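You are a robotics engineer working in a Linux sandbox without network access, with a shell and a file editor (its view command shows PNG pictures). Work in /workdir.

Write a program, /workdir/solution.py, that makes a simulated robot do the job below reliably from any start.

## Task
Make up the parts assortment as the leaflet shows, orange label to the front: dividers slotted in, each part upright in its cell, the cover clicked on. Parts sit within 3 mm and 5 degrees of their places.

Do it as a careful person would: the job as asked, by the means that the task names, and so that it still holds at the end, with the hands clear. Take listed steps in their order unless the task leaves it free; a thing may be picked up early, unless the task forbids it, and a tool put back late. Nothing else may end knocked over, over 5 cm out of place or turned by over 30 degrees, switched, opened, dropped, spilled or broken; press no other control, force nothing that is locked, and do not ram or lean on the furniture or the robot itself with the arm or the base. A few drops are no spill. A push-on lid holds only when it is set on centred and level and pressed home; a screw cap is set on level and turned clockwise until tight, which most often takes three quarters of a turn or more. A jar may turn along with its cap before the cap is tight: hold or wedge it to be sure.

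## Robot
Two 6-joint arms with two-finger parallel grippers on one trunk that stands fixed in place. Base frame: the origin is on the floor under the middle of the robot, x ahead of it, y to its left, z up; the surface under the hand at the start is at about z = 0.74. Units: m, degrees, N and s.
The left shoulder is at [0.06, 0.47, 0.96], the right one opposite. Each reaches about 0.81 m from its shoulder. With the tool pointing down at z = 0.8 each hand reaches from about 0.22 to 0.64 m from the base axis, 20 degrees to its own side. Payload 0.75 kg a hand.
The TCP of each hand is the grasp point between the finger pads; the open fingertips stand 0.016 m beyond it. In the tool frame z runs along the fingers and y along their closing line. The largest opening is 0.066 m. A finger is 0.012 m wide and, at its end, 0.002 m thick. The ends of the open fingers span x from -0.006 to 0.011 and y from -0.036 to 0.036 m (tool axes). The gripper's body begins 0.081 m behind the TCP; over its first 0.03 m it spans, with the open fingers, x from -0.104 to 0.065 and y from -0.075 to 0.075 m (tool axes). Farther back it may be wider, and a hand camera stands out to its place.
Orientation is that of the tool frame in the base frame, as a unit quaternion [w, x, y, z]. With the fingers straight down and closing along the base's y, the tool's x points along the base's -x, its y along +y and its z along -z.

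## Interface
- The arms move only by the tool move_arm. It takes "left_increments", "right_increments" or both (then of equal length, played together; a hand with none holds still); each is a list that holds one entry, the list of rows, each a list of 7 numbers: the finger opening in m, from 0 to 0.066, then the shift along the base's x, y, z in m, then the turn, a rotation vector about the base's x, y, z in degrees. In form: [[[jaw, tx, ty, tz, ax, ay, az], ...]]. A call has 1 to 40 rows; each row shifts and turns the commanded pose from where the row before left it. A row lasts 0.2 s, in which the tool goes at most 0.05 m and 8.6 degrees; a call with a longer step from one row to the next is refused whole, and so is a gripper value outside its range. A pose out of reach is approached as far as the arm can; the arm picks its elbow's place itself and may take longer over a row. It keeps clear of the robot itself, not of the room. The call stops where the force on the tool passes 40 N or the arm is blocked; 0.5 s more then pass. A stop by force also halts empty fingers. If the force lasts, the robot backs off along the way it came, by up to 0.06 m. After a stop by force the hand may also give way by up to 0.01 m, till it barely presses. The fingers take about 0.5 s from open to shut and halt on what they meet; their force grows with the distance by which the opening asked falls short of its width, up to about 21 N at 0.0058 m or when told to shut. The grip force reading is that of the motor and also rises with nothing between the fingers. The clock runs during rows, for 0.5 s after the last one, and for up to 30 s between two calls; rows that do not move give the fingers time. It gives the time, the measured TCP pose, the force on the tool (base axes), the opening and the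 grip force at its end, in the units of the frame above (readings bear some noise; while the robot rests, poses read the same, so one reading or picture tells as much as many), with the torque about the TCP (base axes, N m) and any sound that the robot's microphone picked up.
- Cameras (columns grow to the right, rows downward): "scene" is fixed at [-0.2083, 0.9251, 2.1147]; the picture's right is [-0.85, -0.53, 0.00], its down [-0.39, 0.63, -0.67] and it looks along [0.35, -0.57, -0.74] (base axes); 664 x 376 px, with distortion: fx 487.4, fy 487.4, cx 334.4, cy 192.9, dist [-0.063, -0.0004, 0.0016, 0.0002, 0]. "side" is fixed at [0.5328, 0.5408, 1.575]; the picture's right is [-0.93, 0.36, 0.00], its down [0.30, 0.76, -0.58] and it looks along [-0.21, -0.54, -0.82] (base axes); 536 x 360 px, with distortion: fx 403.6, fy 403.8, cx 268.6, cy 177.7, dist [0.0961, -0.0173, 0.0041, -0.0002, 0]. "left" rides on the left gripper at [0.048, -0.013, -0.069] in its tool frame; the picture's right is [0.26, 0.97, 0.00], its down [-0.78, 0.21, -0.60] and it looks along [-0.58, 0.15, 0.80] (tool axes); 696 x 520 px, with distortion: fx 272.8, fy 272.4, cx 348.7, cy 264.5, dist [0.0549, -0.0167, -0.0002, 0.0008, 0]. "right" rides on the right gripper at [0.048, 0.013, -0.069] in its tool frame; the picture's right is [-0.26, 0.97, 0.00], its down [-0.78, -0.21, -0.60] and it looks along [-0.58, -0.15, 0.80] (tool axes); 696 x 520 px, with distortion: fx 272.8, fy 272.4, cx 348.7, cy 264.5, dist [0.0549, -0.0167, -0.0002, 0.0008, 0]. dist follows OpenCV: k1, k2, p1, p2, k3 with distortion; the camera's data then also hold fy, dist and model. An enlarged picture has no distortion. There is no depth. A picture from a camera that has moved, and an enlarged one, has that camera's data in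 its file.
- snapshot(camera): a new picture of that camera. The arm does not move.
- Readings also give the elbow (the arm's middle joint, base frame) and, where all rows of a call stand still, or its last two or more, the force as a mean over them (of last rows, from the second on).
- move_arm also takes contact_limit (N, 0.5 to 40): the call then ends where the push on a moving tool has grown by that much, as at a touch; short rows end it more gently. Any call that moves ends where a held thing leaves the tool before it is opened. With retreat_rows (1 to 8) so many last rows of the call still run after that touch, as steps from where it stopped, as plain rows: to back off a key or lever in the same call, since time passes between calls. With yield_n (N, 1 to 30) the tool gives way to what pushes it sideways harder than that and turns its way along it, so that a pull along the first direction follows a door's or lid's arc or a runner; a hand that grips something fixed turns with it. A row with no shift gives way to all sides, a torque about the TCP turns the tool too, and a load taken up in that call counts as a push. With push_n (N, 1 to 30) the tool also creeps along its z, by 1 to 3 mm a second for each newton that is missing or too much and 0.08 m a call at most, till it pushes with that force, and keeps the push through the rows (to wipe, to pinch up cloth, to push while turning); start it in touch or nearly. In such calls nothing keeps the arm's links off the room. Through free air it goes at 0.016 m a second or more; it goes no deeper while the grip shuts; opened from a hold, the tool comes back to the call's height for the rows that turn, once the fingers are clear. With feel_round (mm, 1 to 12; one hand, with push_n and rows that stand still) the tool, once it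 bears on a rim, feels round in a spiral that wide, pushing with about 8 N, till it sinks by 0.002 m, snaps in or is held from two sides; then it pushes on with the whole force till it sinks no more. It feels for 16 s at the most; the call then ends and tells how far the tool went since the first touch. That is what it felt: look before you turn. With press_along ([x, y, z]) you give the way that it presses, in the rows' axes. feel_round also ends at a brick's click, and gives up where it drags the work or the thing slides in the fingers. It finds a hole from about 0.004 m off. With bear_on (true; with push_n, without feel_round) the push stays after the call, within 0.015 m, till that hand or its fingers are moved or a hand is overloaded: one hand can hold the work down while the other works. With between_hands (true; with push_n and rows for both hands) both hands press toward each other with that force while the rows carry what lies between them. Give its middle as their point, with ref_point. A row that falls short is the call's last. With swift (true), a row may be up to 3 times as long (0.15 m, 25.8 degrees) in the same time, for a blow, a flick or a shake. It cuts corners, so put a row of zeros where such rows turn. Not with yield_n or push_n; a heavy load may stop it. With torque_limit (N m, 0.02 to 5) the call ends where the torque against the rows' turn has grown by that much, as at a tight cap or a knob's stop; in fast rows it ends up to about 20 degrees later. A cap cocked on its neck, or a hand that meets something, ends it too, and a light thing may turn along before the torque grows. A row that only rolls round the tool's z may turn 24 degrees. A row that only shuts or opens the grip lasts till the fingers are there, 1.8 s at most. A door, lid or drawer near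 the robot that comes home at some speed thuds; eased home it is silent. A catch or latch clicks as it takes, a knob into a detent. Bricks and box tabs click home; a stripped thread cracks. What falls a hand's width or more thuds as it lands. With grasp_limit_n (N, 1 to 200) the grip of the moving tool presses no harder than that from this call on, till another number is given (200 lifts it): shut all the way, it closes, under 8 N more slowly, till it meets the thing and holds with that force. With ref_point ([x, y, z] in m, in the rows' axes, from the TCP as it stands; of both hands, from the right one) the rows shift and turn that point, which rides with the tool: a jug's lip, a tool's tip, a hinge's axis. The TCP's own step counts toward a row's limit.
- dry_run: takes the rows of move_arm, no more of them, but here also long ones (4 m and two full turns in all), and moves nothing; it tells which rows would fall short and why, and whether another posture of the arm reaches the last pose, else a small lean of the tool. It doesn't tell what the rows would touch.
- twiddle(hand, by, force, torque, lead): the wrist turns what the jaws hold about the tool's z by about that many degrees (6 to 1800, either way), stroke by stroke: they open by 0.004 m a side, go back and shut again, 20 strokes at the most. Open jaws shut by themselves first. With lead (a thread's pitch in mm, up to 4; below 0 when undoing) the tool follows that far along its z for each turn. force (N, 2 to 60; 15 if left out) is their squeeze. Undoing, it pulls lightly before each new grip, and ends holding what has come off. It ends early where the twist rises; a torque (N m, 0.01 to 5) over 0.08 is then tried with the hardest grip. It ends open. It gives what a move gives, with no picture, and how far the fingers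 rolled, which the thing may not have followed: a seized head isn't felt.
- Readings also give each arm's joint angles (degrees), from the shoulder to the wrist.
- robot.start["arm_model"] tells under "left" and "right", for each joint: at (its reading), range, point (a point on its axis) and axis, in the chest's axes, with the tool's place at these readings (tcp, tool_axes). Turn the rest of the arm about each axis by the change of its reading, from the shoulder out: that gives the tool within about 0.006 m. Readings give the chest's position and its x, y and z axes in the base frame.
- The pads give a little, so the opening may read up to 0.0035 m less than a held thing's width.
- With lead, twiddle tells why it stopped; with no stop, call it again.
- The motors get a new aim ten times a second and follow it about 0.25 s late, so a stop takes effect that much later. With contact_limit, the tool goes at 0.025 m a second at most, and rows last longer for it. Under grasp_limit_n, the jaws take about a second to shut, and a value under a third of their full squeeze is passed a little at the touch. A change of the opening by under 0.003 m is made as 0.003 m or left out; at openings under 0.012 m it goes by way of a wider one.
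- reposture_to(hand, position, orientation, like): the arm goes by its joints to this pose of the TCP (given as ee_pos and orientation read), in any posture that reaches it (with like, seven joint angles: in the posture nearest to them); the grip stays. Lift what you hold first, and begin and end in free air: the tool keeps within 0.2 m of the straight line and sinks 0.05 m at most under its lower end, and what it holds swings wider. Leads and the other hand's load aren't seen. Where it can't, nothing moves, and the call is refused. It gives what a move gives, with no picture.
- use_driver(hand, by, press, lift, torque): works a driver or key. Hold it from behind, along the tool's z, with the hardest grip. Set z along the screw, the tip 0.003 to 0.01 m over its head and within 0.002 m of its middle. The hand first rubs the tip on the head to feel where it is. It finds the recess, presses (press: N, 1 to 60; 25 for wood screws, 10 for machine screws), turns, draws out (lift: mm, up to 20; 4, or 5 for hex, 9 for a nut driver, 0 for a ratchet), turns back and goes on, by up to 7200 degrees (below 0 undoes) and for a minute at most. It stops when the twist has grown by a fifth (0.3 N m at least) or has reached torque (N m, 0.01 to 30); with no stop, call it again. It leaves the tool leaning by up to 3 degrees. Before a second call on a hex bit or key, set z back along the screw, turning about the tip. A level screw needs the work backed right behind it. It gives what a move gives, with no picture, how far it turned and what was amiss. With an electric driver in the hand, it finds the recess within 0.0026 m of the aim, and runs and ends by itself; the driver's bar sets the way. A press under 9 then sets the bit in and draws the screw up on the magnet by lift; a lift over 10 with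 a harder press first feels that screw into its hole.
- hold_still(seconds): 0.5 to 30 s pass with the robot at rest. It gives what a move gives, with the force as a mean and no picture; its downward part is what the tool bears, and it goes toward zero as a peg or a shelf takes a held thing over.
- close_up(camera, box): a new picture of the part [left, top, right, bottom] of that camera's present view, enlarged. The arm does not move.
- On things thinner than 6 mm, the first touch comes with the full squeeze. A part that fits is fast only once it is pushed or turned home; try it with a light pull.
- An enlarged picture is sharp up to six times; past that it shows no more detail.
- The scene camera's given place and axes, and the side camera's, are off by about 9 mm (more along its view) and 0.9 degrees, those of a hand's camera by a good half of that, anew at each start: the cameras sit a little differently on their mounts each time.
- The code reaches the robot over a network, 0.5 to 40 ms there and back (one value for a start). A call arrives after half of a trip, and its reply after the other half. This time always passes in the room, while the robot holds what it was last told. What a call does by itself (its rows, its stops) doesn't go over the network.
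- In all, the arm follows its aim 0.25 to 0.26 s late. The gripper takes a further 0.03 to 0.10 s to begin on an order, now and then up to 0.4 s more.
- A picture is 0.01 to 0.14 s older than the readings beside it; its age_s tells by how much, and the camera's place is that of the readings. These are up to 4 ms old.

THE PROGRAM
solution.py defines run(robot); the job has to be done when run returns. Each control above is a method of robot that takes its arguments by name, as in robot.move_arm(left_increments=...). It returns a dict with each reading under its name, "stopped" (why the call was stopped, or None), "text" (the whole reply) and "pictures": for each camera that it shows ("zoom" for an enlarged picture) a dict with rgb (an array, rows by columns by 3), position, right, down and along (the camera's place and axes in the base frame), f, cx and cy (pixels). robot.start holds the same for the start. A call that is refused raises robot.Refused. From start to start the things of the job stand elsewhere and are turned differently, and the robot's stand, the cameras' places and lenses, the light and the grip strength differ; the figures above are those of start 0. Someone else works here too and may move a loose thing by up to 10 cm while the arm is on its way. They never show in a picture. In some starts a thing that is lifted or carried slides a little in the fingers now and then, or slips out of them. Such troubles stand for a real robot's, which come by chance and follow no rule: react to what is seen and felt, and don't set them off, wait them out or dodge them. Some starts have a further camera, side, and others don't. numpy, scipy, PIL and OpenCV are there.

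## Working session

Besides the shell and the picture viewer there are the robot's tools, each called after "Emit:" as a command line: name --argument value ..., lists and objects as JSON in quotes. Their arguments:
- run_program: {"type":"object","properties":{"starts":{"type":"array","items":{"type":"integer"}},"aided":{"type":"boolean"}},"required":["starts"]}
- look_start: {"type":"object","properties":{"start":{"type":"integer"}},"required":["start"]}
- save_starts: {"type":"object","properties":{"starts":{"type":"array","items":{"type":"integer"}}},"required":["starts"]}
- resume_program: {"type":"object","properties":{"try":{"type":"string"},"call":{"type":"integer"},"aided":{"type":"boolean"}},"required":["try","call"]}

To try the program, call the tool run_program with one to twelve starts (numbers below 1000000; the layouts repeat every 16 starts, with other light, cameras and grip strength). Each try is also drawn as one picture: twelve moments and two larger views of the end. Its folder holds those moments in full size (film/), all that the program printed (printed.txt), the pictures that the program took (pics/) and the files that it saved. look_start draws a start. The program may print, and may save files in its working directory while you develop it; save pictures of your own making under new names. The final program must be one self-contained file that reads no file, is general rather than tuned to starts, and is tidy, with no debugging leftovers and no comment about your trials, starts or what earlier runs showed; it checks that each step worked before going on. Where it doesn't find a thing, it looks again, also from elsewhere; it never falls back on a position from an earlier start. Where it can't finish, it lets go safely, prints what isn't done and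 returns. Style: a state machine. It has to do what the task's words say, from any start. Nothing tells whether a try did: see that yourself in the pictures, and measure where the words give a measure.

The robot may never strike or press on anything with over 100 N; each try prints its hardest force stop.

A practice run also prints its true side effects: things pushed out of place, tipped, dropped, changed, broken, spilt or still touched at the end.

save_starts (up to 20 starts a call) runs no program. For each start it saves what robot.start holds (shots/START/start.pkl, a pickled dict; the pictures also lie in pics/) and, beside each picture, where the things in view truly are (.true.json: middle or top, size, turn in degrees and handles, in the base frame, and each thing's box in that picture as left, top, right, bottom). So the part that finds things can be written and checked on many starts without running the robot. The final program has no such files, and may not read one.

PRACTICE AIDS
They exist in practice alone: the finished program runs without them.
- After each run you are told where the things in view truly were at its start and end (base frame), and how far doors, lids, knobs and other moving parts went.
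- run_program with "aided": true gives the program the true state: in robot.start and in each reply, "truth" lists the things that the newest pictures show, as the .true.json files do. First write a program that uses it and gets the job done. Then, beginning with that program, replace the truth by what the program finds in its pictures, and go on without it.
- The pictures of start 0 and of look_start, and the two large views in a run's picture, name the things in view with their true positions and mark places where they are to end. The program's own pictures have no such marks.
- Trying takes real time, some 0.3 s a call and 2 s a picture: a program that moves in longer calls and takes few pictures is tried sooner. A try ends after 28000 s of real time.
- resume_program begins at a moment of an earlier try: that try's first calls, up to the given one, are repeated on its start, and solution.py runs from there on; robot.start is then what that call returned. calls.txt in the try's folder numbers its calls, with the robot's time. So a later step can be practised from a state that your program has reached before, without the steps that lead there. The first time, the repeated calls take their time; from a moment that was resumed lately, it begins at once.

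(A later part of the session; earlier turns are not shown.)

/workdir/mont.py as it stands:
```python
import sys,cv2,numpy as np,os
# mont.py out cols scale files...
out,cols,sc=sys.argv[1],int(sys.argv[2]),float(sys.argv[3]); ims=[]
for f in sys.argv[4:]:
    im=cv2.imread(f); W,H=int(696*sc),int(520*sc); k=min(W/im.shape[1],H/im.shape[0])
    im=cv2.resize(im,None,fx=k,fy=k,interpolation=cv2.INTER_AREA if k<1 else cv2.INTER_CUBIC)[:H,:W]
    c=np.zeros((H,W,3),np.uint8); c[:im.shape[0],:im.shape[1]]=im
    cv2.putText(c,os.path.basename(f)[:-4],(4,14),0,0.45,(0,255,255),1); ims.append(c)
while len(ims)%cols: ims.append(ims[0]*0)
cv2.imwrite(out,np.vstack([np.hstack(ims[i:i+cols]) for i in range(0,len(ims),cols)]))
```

```bash
cd /workdir && cat src/30_vision.py src/35_search.py
```

```text
# --------------------------------------------------------------------------------------------- vision

def opponent(rgb):
    """Log brightness and two log colour ratios: differences of these ignore exposure and colour cast."""
    mix = np.float32([[0.25, 0.25, 0.25], [0.7, 0, -0.7], [-0.5, 1, -0.5]])
    return np.log(np.asarray(rgb, np.float32) + 20) @ mix.T


def trace(bodies, eye, rays):
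    """Depth, expected colour and body number (-1: the table) along rays from the eye."""
    depth = np.where(rays[:, 2] < -1e-3, (TABLE_Z - eye[2]) / np.minimum(rays[:, 2], -1e-3), 9.0)
    colour, owner = np.tile(np.float64(TABLE_BLUE), (len(rays), 1)), np.full(len(rays), -1)
    for number, (shape, T) in enumerate(bodies):
        reach, face = shape.cast(apply(inverse(T), eye), rays @ T[:3, :3])
        hit = reach < np.where(owner < 0, np.inf, depth)
        light = 0.5 + 0.5 * np.clip(shape.normals[face[hit]] @ T[2, :3], 0, 1)
        depth[hit], owner[hit] = reach[hit], number
        colour[hit] = shape.colours[shape.solid[face[hit]]] * light[:, None]
    return depth, colour, owner


class View:
    """A picture without distortion and the pose of its camera (x right, y down, z along)."""

    def __init__(self, picture, camera=None):
        self.focal = np.array([picture["f"], picture.get("fy", picture["f"])], float)
        self.centre = np.array([picture["cx"], picture["cy"]], float)
        self.rgb, self.border = np.ascontiguousarray(picture["rgb"]), 4
        if picture.get("dist") is not None:
            K = np.array([[self.focal[0], 0, self.centre[0]], [0, self.focal[1], self.centre[1]], [0, 0, 1]])
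            maps = cv2.initUndistortRectifyMap(K, np.array(picture["dist"], float), None, K, self.rgb.shape[1::-1], cv2.CV_32FC1)
            self.rgb = cv2.remap(self.rgb, *maps, cv2.INTER_LINEAR, borderMode=cv2.BORDER_REPLICATE)
            self.border = 16
        axes = np.array([picture["right"], picture["down"], picture["along"]], float).T
        self.camera = pose(picture["position"], Rotation.from_matrix(axes).as_matrix()) if camera is None else camera
        self.size = np.array(self.rgb.shape[1::-1])
        self.tones = opponent(cv2.GaussianBlur(self.rgb.astype(np.float32), (0, 0), 0.8))

    def tints(self):
        """The tones as they would be if the table had its usual colour."""
        tones = self.tones[::4, ::4].reshape(-1, 3)
        table = tones[(tones[:, 1] < -0.12) & (tones[:, 0] > 3)]
        return self.tones - (np.median(table, axis=0) - opponent(TABLE_BLUE) if len(table) > 200 else 0)

    def hidden(self):
        """A mask of what the fingers hide."""
        mask, (shape, tool) = np.zeros(self.size[::-1], np.uint8), self.fingers
        for corners in apply(tool, shape.points).reshape(2, -1, 3):
            cv2.fillConvexPoly(mask, cv2.convexHull(np.clip(self.pixels(corners), -3e4, 3e4).astype(np.int32)), 255)
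        return cv2.dilate(mask, np.ones((7, 7)))

    @property
    def eye(self):
        return self.camera[:3, 3]

    def pixels(self, points):
        local = apply(inverse(self.camera), points)
        return local[..., :2] / np.maximum(local[..., 2:], 1e-4) * self.focal + self.centre

    def rays(self, pixels):
        flat = (np.asarray(pixels, float) - self.centre) / self.focal
        return unit(np.concatenate([flat, np.ones_like(flat[..., :1])], axis=-1) @ self.camera[:3, :3].T)

    def on_plane(self, pixels, z):
        rays = self.rays(pixels)
        return self.eye + rays * (z - self.eye[2]) / np.minimum(rays[..., 2:], -1e-3)

    def shows(self, pixels):
        return np.all((pixels >= self.border) & (pixels < self.size - self.border), axis=-1)

    def sample(self, pixels, image=None):
        """Interpolated values at an array (rows, columns, 2) of pixels."""
        image = self.tones if image is None else image
        return cv2.remap(image, pixels.astype(np.float32), None, cv2.INTER_LINEAR, borderMode=cv2.BORDER_REPLICATE)


class Outline:
    """The edges of a shape that a view should show, with the colour step expected across each."""

    def __init__(self, view, shape, T, others, count):
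        eye = apply(inverse(T), view.eye)
        scale = view.focal[0] / np.linalg.norm(eye - shape.middle)
        local, along = shape.edge_points(eye, 5 / scale)
        points = apply(T, local)
        pixels = view.pixels(points)
        index = np.flatnonzero(view.shows(pixels))
        index = index[np.linspace(0, len(index) - 1, min(len(index), 3 * count)).astype(int)]
        points, pixels = points[index], pixels[index]
        tangent = unit(view.pixels(points + 1e-4 * along[index] @ T[:3, :3].T) - pixels)
        normal = tangent[:, ::-1] * (1, -1)
        rays = view.rays(np.concatenate([pixels + 0.7 * normal, pixels - 0.7 * normal]))
        depth, colour, owner = (a.reshape(2, len(index), *a.shape[1:])
                                for a in trace([(shape, T)] + others, view.eye, rays))
        step = opponent(colour[0]) - opponent(colour[1])
        reach = np.linalg.norm(points - view.eye, axis=1)
        front = np.where(depth[0] < depth[1], owner[0], owner[1])
        keep = np.flatnonzero((np.abs(depth - reach).min(axis=0) < 0.0006 + 3 / scale) & (front <= 0)
                              & (depth.min(axis=0) > reach - 0.0006 - 3 / scale)
                              & (np.linalg.norm(step, axis=1) > 0.12))
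        self.view, self.T, self.index = view, T, index[keep]
        self.points, self.pixels, self.normal, self.step = points[keep], pixels[keep], normal[keep], unit(step[keep])

    def jacobian(self):
        """Pixels that each point moves across its edge for a unit twist of the shape."""
        axes = self.view.camera[:3, :3]
        local = (self.points - self.view.eye) @ axes
        gain = self.normal * self.view.focal / local[:, 2:]
        push = np.c_[gain, -np.sum(gain * local[:, :2], axis=1) / local[:, 2]] @ axes.T
        return np.c_[push, np.cross(self.points - self.T[:3, 3], push)]

    def candidates(self, reach):
        """Offsets and strengths of the best matching edges within reach pixels of each point."""
        offsets = np.arange(-reach - 2, reach + 3)
        line = self.pixels[:, None] + offsets[:, None] * self.normal[:, None]
        aside = 1.5 * (self.normal[:, ::-1] * (1, -1))[:, None]
        profile = sum(self.view.sample(line + k * aside) for k in (-1, 0, 1)) / 3
        slope = (profile[:, 2:] - profile[:, :-2]) / 2
        match = np.einsum("ijk,ik->ij", slope, self.step)
        left, middle, right = match[:, :-2], match[:, 1:-1], match[:, 2:]
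        likeness = middle / (np.linalg.norm(slope[:, 1:-1], axis=2) + 1e-6)
        strength = np.tanh((middle / 0.03) ** 2) * np.clip(2 * likeness, 0, 1) * (middle > left) * (middle >= right)
        place = offsets[2:-2] + np.clip(0.5 * (left - right) / np.minimum(left - 2 * middle + right, -1e-9), -1, 1)
        best = np.argsort(-strength * (1 + 0.2 * np.tanh(middle / 0.1)), axis=1)[:, :2 + reach // 12]
        return np.take_along_axis(place, best, 1), np.take_along_axis(strength, best, 1)

    def best_shifts(self, reach, most):
        """The shifts in the picture, within reach pixels, at which the outline as a whole matches best."""
        stride = max(2.0, reach / 22)
        smooth = cv2.GaussianBlur(self.view.tones, (0, 0), 0.8 * stride)
        slopes = np.dstack([np.gradient(smooth, axis=1), np.gradient(smooth, axis=0)]) * stride
        steps = np.arange(-reach, reach + 1e-6, stride)
        shifts = np.stack(np.meshgrid(steps, steps), axis=-1)
        few = slice(None, None, max(1, len(self.pixels) // 150))
        where = np.rint(self.pixels[few, None] + shifts.reshape(-1, 2)).astype(int)
        inside = self.view.shows(where)
        where *= inside[..., None]
        wanted = (self.normal[few, :, None] * self.step[few, None]).reshape(-1, 6).astype(np.float32)
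        match = np.einsum("ijk,ik->ij", slopes[where[..., 1], where[..., 0]], wanted)
        score = (np.tanh(match / 0.08) * inside).mean(axis=0).reshape(shifts.shape[:2])
        peaks = score == ndimage.maximum_filter(score, 5)
        order = np.argsort(-score[peaks])[:most]
        return shifts[peaks][order][score[peaks][order] >= 0.6 * score.max()]


class Fit:
    """The pose of a shape that best explains the edges in views taken from one place.

    The guess may be wrong by a twist of covariance `spread`. `score` is the share of the expected edges
    that were found, `weight` the inverse covariance of the measured pose.
    """

    def __init__(self, views, shape, guess, spread, others=(), enough=0.85):
        self.views, self.shape, self.guess, self.others = views, shape, guess, list(others)
        self.root = np.linalg.cholesky(spread + 1e-10 * np.eye(6))
        self.random = np.random.default_rng(0)
        self.T, self.score, self.weight, self.points = guess, 0.0, np.zeros((6, 6)), 0
        starts = self.starts(spread)
        for start, reach in starts + [(None, 22), (None, 14)] * bool(starts):
            T, score, weight, points = self.refine(self.T if start is None else start, reach)
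            if score > self.score:
                self.T, self.score, self.weight, self.points = T, score, weight, points
            if score > enough:
                break

    def starts(self, spread):
        """Poses to refine, with how many pixels their edges may be off: the guess, shifted to its best matches."""
        outline = Outline(self.views[0], self.shape, self.guess, self.others, 200)
        if len(outline.points) < 15:
            return []
        view, middle, J = outline.view, outline.points.mean(axis=0), outline.jacobian()
        motion = np.c_[np.eye(3), -np.cross(np.eye(3), middle - self.guess[:3, 3])]
        gain = (view.pixels(middle + 1e-4 * np.eye(3)) - view.pixels(middle)).T / 1e-4 @ motion
        scatter = gain @ spread @ gain.T
        far = min(2.5 * np.sqrt(np.linalg.eigvalsh(scatter)[-1]), 0.45 * view.size[1])
        follow = spread @ gain.T @ np.linalg.inv(scatter + np.eye(2))
        rest = spread if far < 12 else spread - follow @ gain @ spread
        reach = int(np.clip(3.5 * np.sqrt(np.sum(J @ rest * J) / len(J)), 10, 48))
        if far < 12:
            return [(self.guess, reach)]
        starts = []
        for shift in outline.best_shifts(far, 3):
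            T = self.guess
            for _ in range(3):
                seen = view.pixels(apply(T @ inverse(self.guess), middle)) - view.pixels(middle)
                T = moved(T, follow @ (shift - seen))
            starts.append((T, reach))
        return starts

    def refine(self, T, reach):
        for stage in [r for r in (reach, reach * 2 // 3, reach // 3) if r > 7] + [7, 4]:
            outlines = [Outline(view, self.shape, T, self.others, 200 if stage > 7 else 500) for view in self.views]
            outlines = [outline for outline in outlines if len(outline.points)]
            if sum(len(outline.points) for outline in outlines) < 15:
                return T, 0.0, None, 0
            jacobian = np.concatenate([outline.jacobian() for outline in outlines])
            place, strength = map(np.concatenate, zip(*(outline.candidates(stage) for outline in outlines)))
            twist, found = self.align(T, jacobian, place, strength, stage)
            T = moved(T, twist)
        return T, found.mean(), min(1.0, 60 / len(found)) * (jacobian.T * found) @ jacobian, len(found)

    def align(self, T, jacobian, place, strength, reach):
        """The twist that puts most points on a candidate edge, annealed from many random beginnings."""
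        J, tries = jacobian @ self.root, 1 if reach <= 4 else 2 * reach
        so_far = np.linalg.solve(self.root, twist_between(self.guess, T))
        scatter = np.linalg.inv(J.T @ J / len(J) / (0.25 * reach) ** 2 + np.eye(6))
        u = self.random.standard_normal((tries, 6)) @ np.linalg.cholesky(scatter).T
        u[0] = 0
        finest = max(0.8, reach / 20)
        products = (J[:, :, None] * J[:, None]).reshape(-1, 36)
        for width in np.geomspace(0.3 * reach, finest, 8):
            miss = (place - (u @ J.T)[..., None]).astype(np.float32)
            pull = strength * np.exp(-0.5 * (miss / np.float32(width)) ** 2)
            pull *= strength.max(axis=1)[:, None] / (pull.sum(axis=2, keepdims=True) + 0.1)
            trust = min(1.0, 60 / len(J)) / max(width / 2, 1.0) ** 2
            normal = trust * (pull.sum(axis=2) @ products).reshape(-1, 6, 6) + np.eye(6)
            u = u + np.linalg.solve(normal, (trust * (pull * miss).sum(axis=2) @ J - u - so_far)[..., None])[..., 0]
        found = (strength * np.exp(-0.5 * ((place - (u @ J.T)[..., None]) / (2 * finest)) ** 2)).max(axis=2)
        best = np.argmax(found.mean(axis=1) - 0.004 * np.sum((u + so_far) ** 2, axis=1))
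        return self.root @ u[best], found[best]


def likeness(seen, wanted):
    """How well tones match, from 0 to 1. Hue counts most, as shadow and glare change brightness and saturation."""
    miss, vivid = seen - wanted, np.linalg.norm(wanted[..., 1:], axis=-1)
    paler = np.sum(miss[..., 1:] * unit(wanted[..., 1:]), axis=-1) ** 2
    hue = np.sum(miss[..., 1:] ** 2, axis=-1) - paler
    return np.exp(-0.5 * (miss[..., 0] ** 2 / 0.4 ** 2 + paler / (0.15 + 0.4 * vivid) ** 2 + hue / (0.15 + 0.05 * vivid) ** 2))


def blueness(tones):
    """How much tones look like the table's, in light or in shadow."""
    return np.clip(-tones[..., 1] / 0.15 - 0.3, 0, 1) * np.clip(2 - np.abs(tones[..., 2]) / 0.15, 0, 1)


def colour_match(view, shape, T, others=(), judge=likeness):
    """The share of the shape's visible surface that has the expected colour, and the share that is visible."""
    corners = np.clip(view.pixels(apply(T, shape.points)), -view.size / 2, 1.5 * view.size)
    pixels = np.stack(np.meshgrid(*np.linspace(corners.min(axis=0), corners.max(axis=0), 40).T), axis=-1)
    rays = view.rays(pixels.reshape(-1, 2))
    whole = np.isfinite(shape.cast(apply(inverse(T), view.eye), rays @ T[:3, :3])[0])
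    _, colour, owner = trace([(shape, T), *others], view.eye, rays)
    seen = (owner == 0) & view.shows(pixels).ravel()
    if not seen.any():
        return 0.0, 0.0
    match = judge(view.sample(pixels, view.tints).reshape(-1, 3)[seen], opponent(colour[seen]))
    return match.mean(), seen.sum() / max(whole.sum(), 1)


def suggestions(view, shape, attitudes, area, most=3):
    """Where in the area (x0, x1, y0, y1) the shape's colours are seen with the table round them.

    The attitudes are the poses to try. Returns pairs of a score and a pose, the best first.
    """
    step = 0.003 if shape.radius < 0.06 else 0.005
    xy = np.stack(np.meshgrid(np.arange(*area[:2], step), np.arange(*area[2:], step), indexing="ij"), axis=-1)

    @functools.cache
    def matches(height, colour):
        """A map, seen from above, of how well the picture matches a colour at this height."""
        pixels = view.pixels(np.dstack([xy, np.full(xy.shape[:2], height)]))
        tones, shown = view.sample(pixels, view.tints), view.shows(pixels) & (view.sample(pixels, view.hidden) == 0)
        return np.where(shown, likeness(tones, opponent(colour)) if colour else blueness(tones), 0.25).astype(np.float32)

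    def mean_over(mask, height, colour=None):
        return cv2.filter2D(matches(height, colour), -1, np.float32(mask / mask.sum()), borderType=cv2.BORDER_CONSTANT)

    found = []
    for attitude in attitudes:
        points, colours = shape.from_above(attitude[:3, :3], step, margin=0.014)
        on = np.isfinite(points[..., 2])
        height, gap = round(attitude[2, 3] + np.median(points[on, 2]), 3), ndimage.distance_transform_edt(~on) * step
        patches = [(on & (colours == colour).all(axis=2), tuple(colour)) for colour in np.unique(colours[on], axis=0)]
        logs = [np.log(0.05 + mean_over(mask, height, colour)) for mask, colour in patches]
        score = np.exp(np.average(logs, axis=0, weights=[mask.sum() for mask, _ in patches]))
        score *= 0.3 + 0.7 * mean_over((gap > 0.004) & (gap < 0.013), height)
        peaks = np.argwhere((score == ndimage.maximum_filter(score, 9)) & (score > 0.25))
        middle = apply(attitude, shape.middle)[:2]
        found += [(score[i, j], shifted(attitude, np.r_[xy[i, j] - middle, 0])) for i, j in peaks]
    best = []
    for score, T in sorted(found, key=lambda pair: -pair[0]):
        if len(best) < most and all(np.linalg.norm(apply(T, shape.middle) - apply(B, shape.middle)) > 0.03 for _, B in best):
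            best.append((score, T))
    return best
```

```bash
cd /workdir && cat runs/017_start2/log.txt | cut -c1-230
```

```text
 find_case 2 t0
 calibrate 5 t4
  cal left [-0.74  0.04 -0.18 -0.07  1.95 -0.49] [5.19 1.04 0.91] [-4.54 -2.7  -6.63 -0.61 -0.06 -0.08] [0.99, 0.89, 0.89, 0.91, 0.85, 0.88, 0.89]
  cal right [ 1.59  0.15 -0.05 -3.59 -0.86 -1.02] [-5.19 -1.04  1.13] [-7.86 -0.22  4.47  0.34  0.25 -0.06] [0.92, 0.98, 0.92, 0.94, 0.94, 0.93, 0.93, 0.94]
 survey 32 t31
   fit 38 <genexpr> cover e0.59 c0.52 v1.00 n19 OK (603.0 126.4 6.6 y-7.8 t0.6) d [ 18.05 -11.65   6.59  -0.08  -0.62  -7.81]
   fit 40 <genexpr> gold heat sink e0.87 c0.60 v1.00 n909 OK (355.9 154.3 -1.6 y38.7 t0.2) d [-10.07  -4.71  -1.57   0.12  -0.15   8.72]
   fit 40 <genexpr> gold heat sink e0.87 c0.60 v1.00 n902 OK (355.9 154.3 -1.6 y38.7 t0.2) d [-10.08  -4.71  -1.57   0.15  -0.12 -21.27]
   fit 41 <genexpr> yellow transformer e0.94 c0.61 v1.00 n110 OK (262.8 152.6 -1.6 y37.1 t0.1) d [-1.19  2.56 -1.57 -0.03 -0.12  7.15]
   fit 41 <genexpr> yellow transformer e0.94 c0.61 v1.00 n110 OK (262.8 152.5 -1.6 y37.2 t0.1) d [ -1.2    2.54  -1.56  -0.04  -0.12 -22.84]
   fit 43 <genexpr> red spool e0.75 c0.86 v1.00 n292 OK (567.9 -36.5 -0.1 y0.8 t0.2) d [ 3.86 -0.46 -0.09  0.02 -0.19  0.79]
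   fit 44 <genexpr> copper choke e0.91 c0.85 v1.00 n339 OK (453.8 143.9 -1.5 y-1.3 t0.1) d [ 0.8  -0.1  -1.49  0.02 -0.05 -1.33]
   fit 45 <genexpr> silver capacitor e0.91 c0.89 v0.91 n134 OK (479.4 300.3 -2.7 y154.5 t0.1) d [ 2.44  3.29 -2.71 -0.07  0.11 34.53]
   fit 45 <genexpr> silver capacitor e0.92 c0.89 v0.91 n134 OK (479.3 300.2 -2.6 y155.9 t0.2) d [ 2.26  3.22 -2.56 -0.09  0.18  5.9 ]
   fit 45 <genexpr> silver capacitor e0.93 c0.89 v0.91 n133 OK (479.3 300.3 -2.7 y156.3 t0.2) d [  2.33   3.33  -2.71  -0.13   0.18 -23.74]
   fit 45 <genexpr> silver capacitor e0.71 c0.87 v0.91 n135 OK (478.5 299.5 -1.5 y-158.9 t0.3) d [ 1.46  2.45 -1.5  -0.14  0.28 -8.89]
   fit 45 <genexpr> silver capacitor e0.68 c0.86 v0.90 n139 OK (478.3 299.3 -1.3 y-118.7 t0.3) d [ 1.33  2.27 -1.28 -0.13  0.26  1.28]
   fit 45 <genexpr> silver capacitor e0.70 c0.86 v0.91 n131 OK (478.5 299.4 -1.5 y-93.4 t0.3) d [ 1.49  2.43 -1.52 -0.15  0.25 -3.42]
   fit 46 <genexpr> cream rheostat e0.83 c0.84 v0.71 n89 OK (252.7 295.9 0.1 y2.2 t0.2) d [-2.33  4.85  0.08 -0.18 -0.17  2.24]
   fit 51 <genexpr> stand e0.95 c0.85 v0.99 n738 OK (311.2 -300.3 -0.0 y-95.2 t0.1) d [-3.78 -5.29 -0.04 -0.04  0.09 -5.17]
   fit 56 <genexpr> green lamp e0.82 c0.74 v1.00 n167 OK (623.5 243.1 -1.8 y-0.6 t0.0) d [ 8.45  9.14 -1.84  0.01 -0.03 -0.56]
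 search 56 t56
   fit 63 <genexpr> black knob e0.70 c0.71 v1.00 n192 OK (643.4 341.7 -0.1 y0.7 t0.0) d [ 4.42 -0.29 -0.08 -0.01 -0.01  0.7 ]
   fit 64 <genexpr> pink capacitor e0.94 c0.80 v1.00 n185 OK (503.8 224.6 -1.0 y27.4 t0.1) d [-0.18 -0.41 -1.04 -0.03 -0.11 -2.62]
   fit 64 <genexpr> pink capacitor e0.94 c0.80 v1.00 n188 OK (503.7 224.6 -0.9 y27.8 t0.1) d [ -0.26  -0.37  -0.92  -0.01  -0.14 -32.2 ]
   fit 64 <genexpr> pink capacitor e0.68 c0.76 v1.00 n160 OK (503.8 224.6 -1.0 y90.7 t0.1) d [-0.23 -0.37 -0.98  0.05 -0.05  0.73]
   fit 64 <genexpr> pink capacitor e0.73 c0.76 v1.00 n184 OK (503.8 224.6 -1.0 y119.0 t0.0) d [-0.21 -0.38 -1.01  0.02 -0.01 -1.02]
   fit 64 <genexpr> pink capacitor e0.74 c0.76 v1.00 n179 OK (503.7 224.7 -0.9 y148.8 t0.0) d [-0.31 -0.33 -0.87  0.02 -0.04 -1.16]
   fit 64 <genexpr> pink capacitor e0.87 c0.79 v1.00 n184 OK (503.5 225.0 -0.6 y-157.2 t0.3) d [-0.51 -0.02 -0.6   0.24 -0.13 22.78]
   fit 67 <genexpr> cover e0.61 c0.65 v1.00 n81 OK (637.7 155.9 1.4 y-1.5 t0.1) d [13.71 -0.13  1.44 -0.01 -0.06 -1.48]
   fit 74 <genexpr> cover e0.59 c0.66 v1.00 n20 OK (419.3 -384.7 0.0 y2.8 t0.0) d [-9.73 -0.72  0.02 -0.02 -0.04  2.81]
   fit 79 <genexpr> cover e0.75 c0.96 v1.00 n62 OK (484.1 -304.6 0.1 y94.3 t0.1) d [ 1.07 -1.63  0.1   0.02  0.12  4.28]
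 read_label 79 t81
   fit 81 measure case e0.92 c0.87 v1.00 n464 OK (354.1 -34.0 -0.4 y114.4 t0.5) d [-0.1  -2.72 -0.35  0.19 -0.43  0.03]
  case (354.1 -34.0 -0.4 y114.4 t0.5) edge 0.19200000000000006
DRAG 82 t85 case right pitch 0 cost -7.2 (354.1 -34.0 -0.4 y114.4 t0.5) -> (335.0 0.0 0.0 y-90.0 t0.0)
   fit 84 measure case e0.86 c0.72 v0.67 n342 OK (354.0 -32.7 0.4 y114.4 t0.1) d [-0.14  1.34  0.38  0.02 -0.05 -0.03]
   fit 86 measure case e0.72 c0.64 v0.51 n321 OK (354.0 -32.5 0.1 y114.2 t0.4) d [ 0.01  0.16  0.06 -0.02 -0.36 -0.18]
   settle 86 True [0.8 0.6 1.4|-0.5]
   jaw 87 0.0 -> 2.2 moved [ 0.18  0.3  -0.31]
   jaw 90 14.0 -> 14.4 moved [-0.45 -0.35  0.28]
   fit 93 measure case e0.93 c0.82 v0.83 n353 OK (338.5 -1.7 -0.3 y-90.8 t0.2) d [-1.37 -0.16 -0.31 -0.14  0.1  -0.14]
PICK 93 t102 white divider right pitch 0 cost 2.6 (261.9 -295.8 4.0 y-95.2 t0.1) -> (364.0 -2.1 3.6 y-90.8 t0.2)
   fit 95 measure stand e0.92 c0.59 v0.72 n330 OK (312.9 -301.6 1.7 y-95.4 t0.3) d [ 1.63 -1.29  1.68 -0.01  0.31 -0.27]
   fit 96 measure white divider e0.90 c0.60 v0.43 n200 OK (263.6 -297.2 5.9 y-95.4 t0.6) d [-0.03 -0.31 -0.02 -0.5  -0.02  0.05]
   fit 98 measure white divider e0.92 c0.59 v0.41 n221 OK (263.9 -297.3 6.1 y-95.4 t0.7) d [ 0.28 -0.12  0.17 -0.14  0.01 -0.06]
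   settle 101 True [-1.4 0.9 -1.2|-0.1] [-1.5 -1.3 -0.6|0.1] [1.7 -0.0 -0.2|-0.4] [0.0 -0.4 -0.3|-0.3]
   jaw 102 0.0 -> 1.9 moved [ 0.52 -0.42  0.13]
   fit 104 measure_load white divider e0.82 c0.72 v0.31 n108 OK (263.9 -298.3 41.6 y-95.7 t1.2) d [-0.77 -0.48 -0.9  -0.48  0.09 -0.01]
 carry 104 t110
   fit 106 measure_load white divider e0.59 c0.65 v0.34 n91 OK (362.4 0.5 30.6 y-90.5 t1.5) d [-0.1   4.05 -0.69  1.74 -0.07  0.24]
   fit 107 measure case e0.73 c0.74 v0.36 n267 OK (337.9 -1.4 0.1 y-90.8 t0.2) d [-0.62  0.37  0.09 -0.19  0.03 -0.03]
 insert 107 t114
   fit 109 measure_load white divider e0.64 c0.65 v0.33 n92 OK (364.8 -5.2 28.3 y-90.8 t0.7) d [ 0.12  0.24  0.29  1.6  -0.02  0.32]
   fit 110 measure case e0.73 c0.72 v0.37 n241 OK (338.1 -1.4 0.3 y-90.8 t0.2) d [ 0.25 -0.04  0.27 -0.21  0.01  0.  ]
   settle 114 True [-1.1 3.9 -1.0|-0.0] [0.6 1.9 3.3|-0.0] [-1.1 -0.0 1.7|-0.0] [0.4 -1.2 1.8|0.2] [-0.3 0.7 4.3|0.1]
   line 115 None miss [-1.36 -0.78 -3.98 -0.41  0.46 -0.1 ] F [-2.4, -2.2, 3.9] w 0.0019
   line 116 None miss [ -2.29  -0.98 -12.75  -0.65   0.37   0.01] F [-5.2, -7.6, 13.0] w 0.0019
   fit 118 measure_load white divider e0.56 c0.63 v0.31 n107 OK (361.2 -3.7 27.9 y-90.2 t3.4) d [ 0.08 -3.19  1.28 -2.79  0.31  0.51]
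   fit 119 measure case e0.72 c0.72 v0.37 n256 OK (338.2 -1.0 0.2 y-90.8 t0.2) d [ 0.1   0.35  0.2  -0.21  0.02  0.03]
   settle 123 True [2.2 0.9 -0.6|-0.6] [0.6 -1.1 3.8|0.0] [2.6 0.4 -0.1|-0.0] [-1.1 -0.4 -2.4|-0.1] [0.2 0.1 -1.0|-0.0]
   line 124 None miss [-0.08 -0.9  -3.31 -0.54  0.14  0.06] F [-2.9, -3.0, 2.3] w 0.0019
   line 125 None miss [ -1.15  -1.03 -14.23  -0.46   0.21   0.04] F [-10.0, -16.0, 15.2] w 0.0019
   fit 127 measure_load white divider e0.56 c0.60 v0.33 n111 OK (363.7 -3.6 28.3 y-90.4 t1.6) d [-0.58 -1.63  0.22 -1.21  0.05  0.35]
   fit 128 measure case e0.70 c0.73 v0.36 n242 OK (338.7 1.8 0.4 y-90.5 t0.3) d [ 0.53  2.85  0.41 -0.26  0.04  0.26]
   settle 129 True [0.5 4.5 -0.9|-0.1] [-0.0 -0.9 -3.0|0.1]
   line 130 None miss [-0.85 -1.18 -3.71 -0.75  0.35  0.1 ] F [0.6, 0.8, 3.6] w 0.0019
   line 131 None miss [ -1.02  -1.67 -14.18  -0.6    0.18   0.17] F [-10.1, -16.3, 13.9] w 0.0019
   fit 133 measure_load white divider e0.53 c0.61 v0.32 n115 BAD (364.3 2.1 29.1 y-90.4 t1.7) d [ 0.01  1.39  0.8  -1.53  0.02 -0.03]
   fit 133 measure_load white divider e0.52 c0.60 v0.30 n118 BAD (364.3 1.9 29.2 y-90.5 t2.2) d [-0.04  1.2   0.95 -2.02  0.07 -0.12]
 withdraw 133 t133
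   fit 135 measure_load white divider e0.53 c0.63 v0.31 n113 BAD (364.9 1.0 78.0 y-90.6 t3.3) d [ 0.    0.7   0.18 -2.84 -0.16 -0.33]
   fit 135 measure_load white divider e0.52 c0.62 v0.32 n113 BAD (365.0 0.3 77.4 y-90.9 t4.9) d [ 0.08  0.04 -0.43 -4.51 -0.08 -0.63]
 lost 135 t134
   jaw 136 66.0 -> 65.9 moved [-0.1 -0.   0.2]
 search 137 t136
   fit 197 <genexpr> white divider e0.56 c0.72 v1.00 n165 OK (739.5 -258.3 -0.4 y-4.9 t0.1) d [ 4.48 11.71 -0.38  0.09  0.11 -4.89]
 give_up 197 t191
END 199 calls 100 fits 193s real 22s cpu the white divider can't be reached
VERDICT FAIL 16 case [0.347, 0.008, 0.752] -90.0 BAD long:6.7/10/0/t91 BAD long:305.7/-5/0/t0 BAD short:279.8/85/0/t0 BAD short:283.2/85/0/t0 BAD silver:251.7/66/-4/t0 BAD red:178.5/0/-4/t0 BAD yellow:239.9/-53/-4/t0 BAD green:331
```

```bash
cd /workdir && ls runs/017_start2/dbg | tr '\n' ' ' | cut -c1-900; cd runs/017_start2/dbg && python3 /workdir/mont.py /workdir/my/a.png 2 1.0 104_white.jpg 106_white.jpg 107_case.jpg 109_white.jpg 118_white.jpg 133_white.jpg
```

```text
038_cover.jpg 040_gold.jpg 041_yellow.jpg 043_red.jpg 044_copper.jpg 045_silver.jpg 046_cream.jpg 051_stand.jpg 056_green.jpg 063_black.jpg 064_pink.jpg 067_cover.jpg 074_cover.jpg 079_cover.jpg 081_case.jpg 084_case.jpg 086_case.jpg 093_case.jpg 095_stand.jpg 096_white.jpg 098_white.jpg 104_white.jpg 106_white.jpg 107_case.jpg 109_white.jpg 110_case.jpg 118_white.jpg 119_case.jpg 127_white.jpg 128_case.jpg 133_white.jpg 133_white.pkl 135_white.jpg 135_white.pkl 197_white.jpg 
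```

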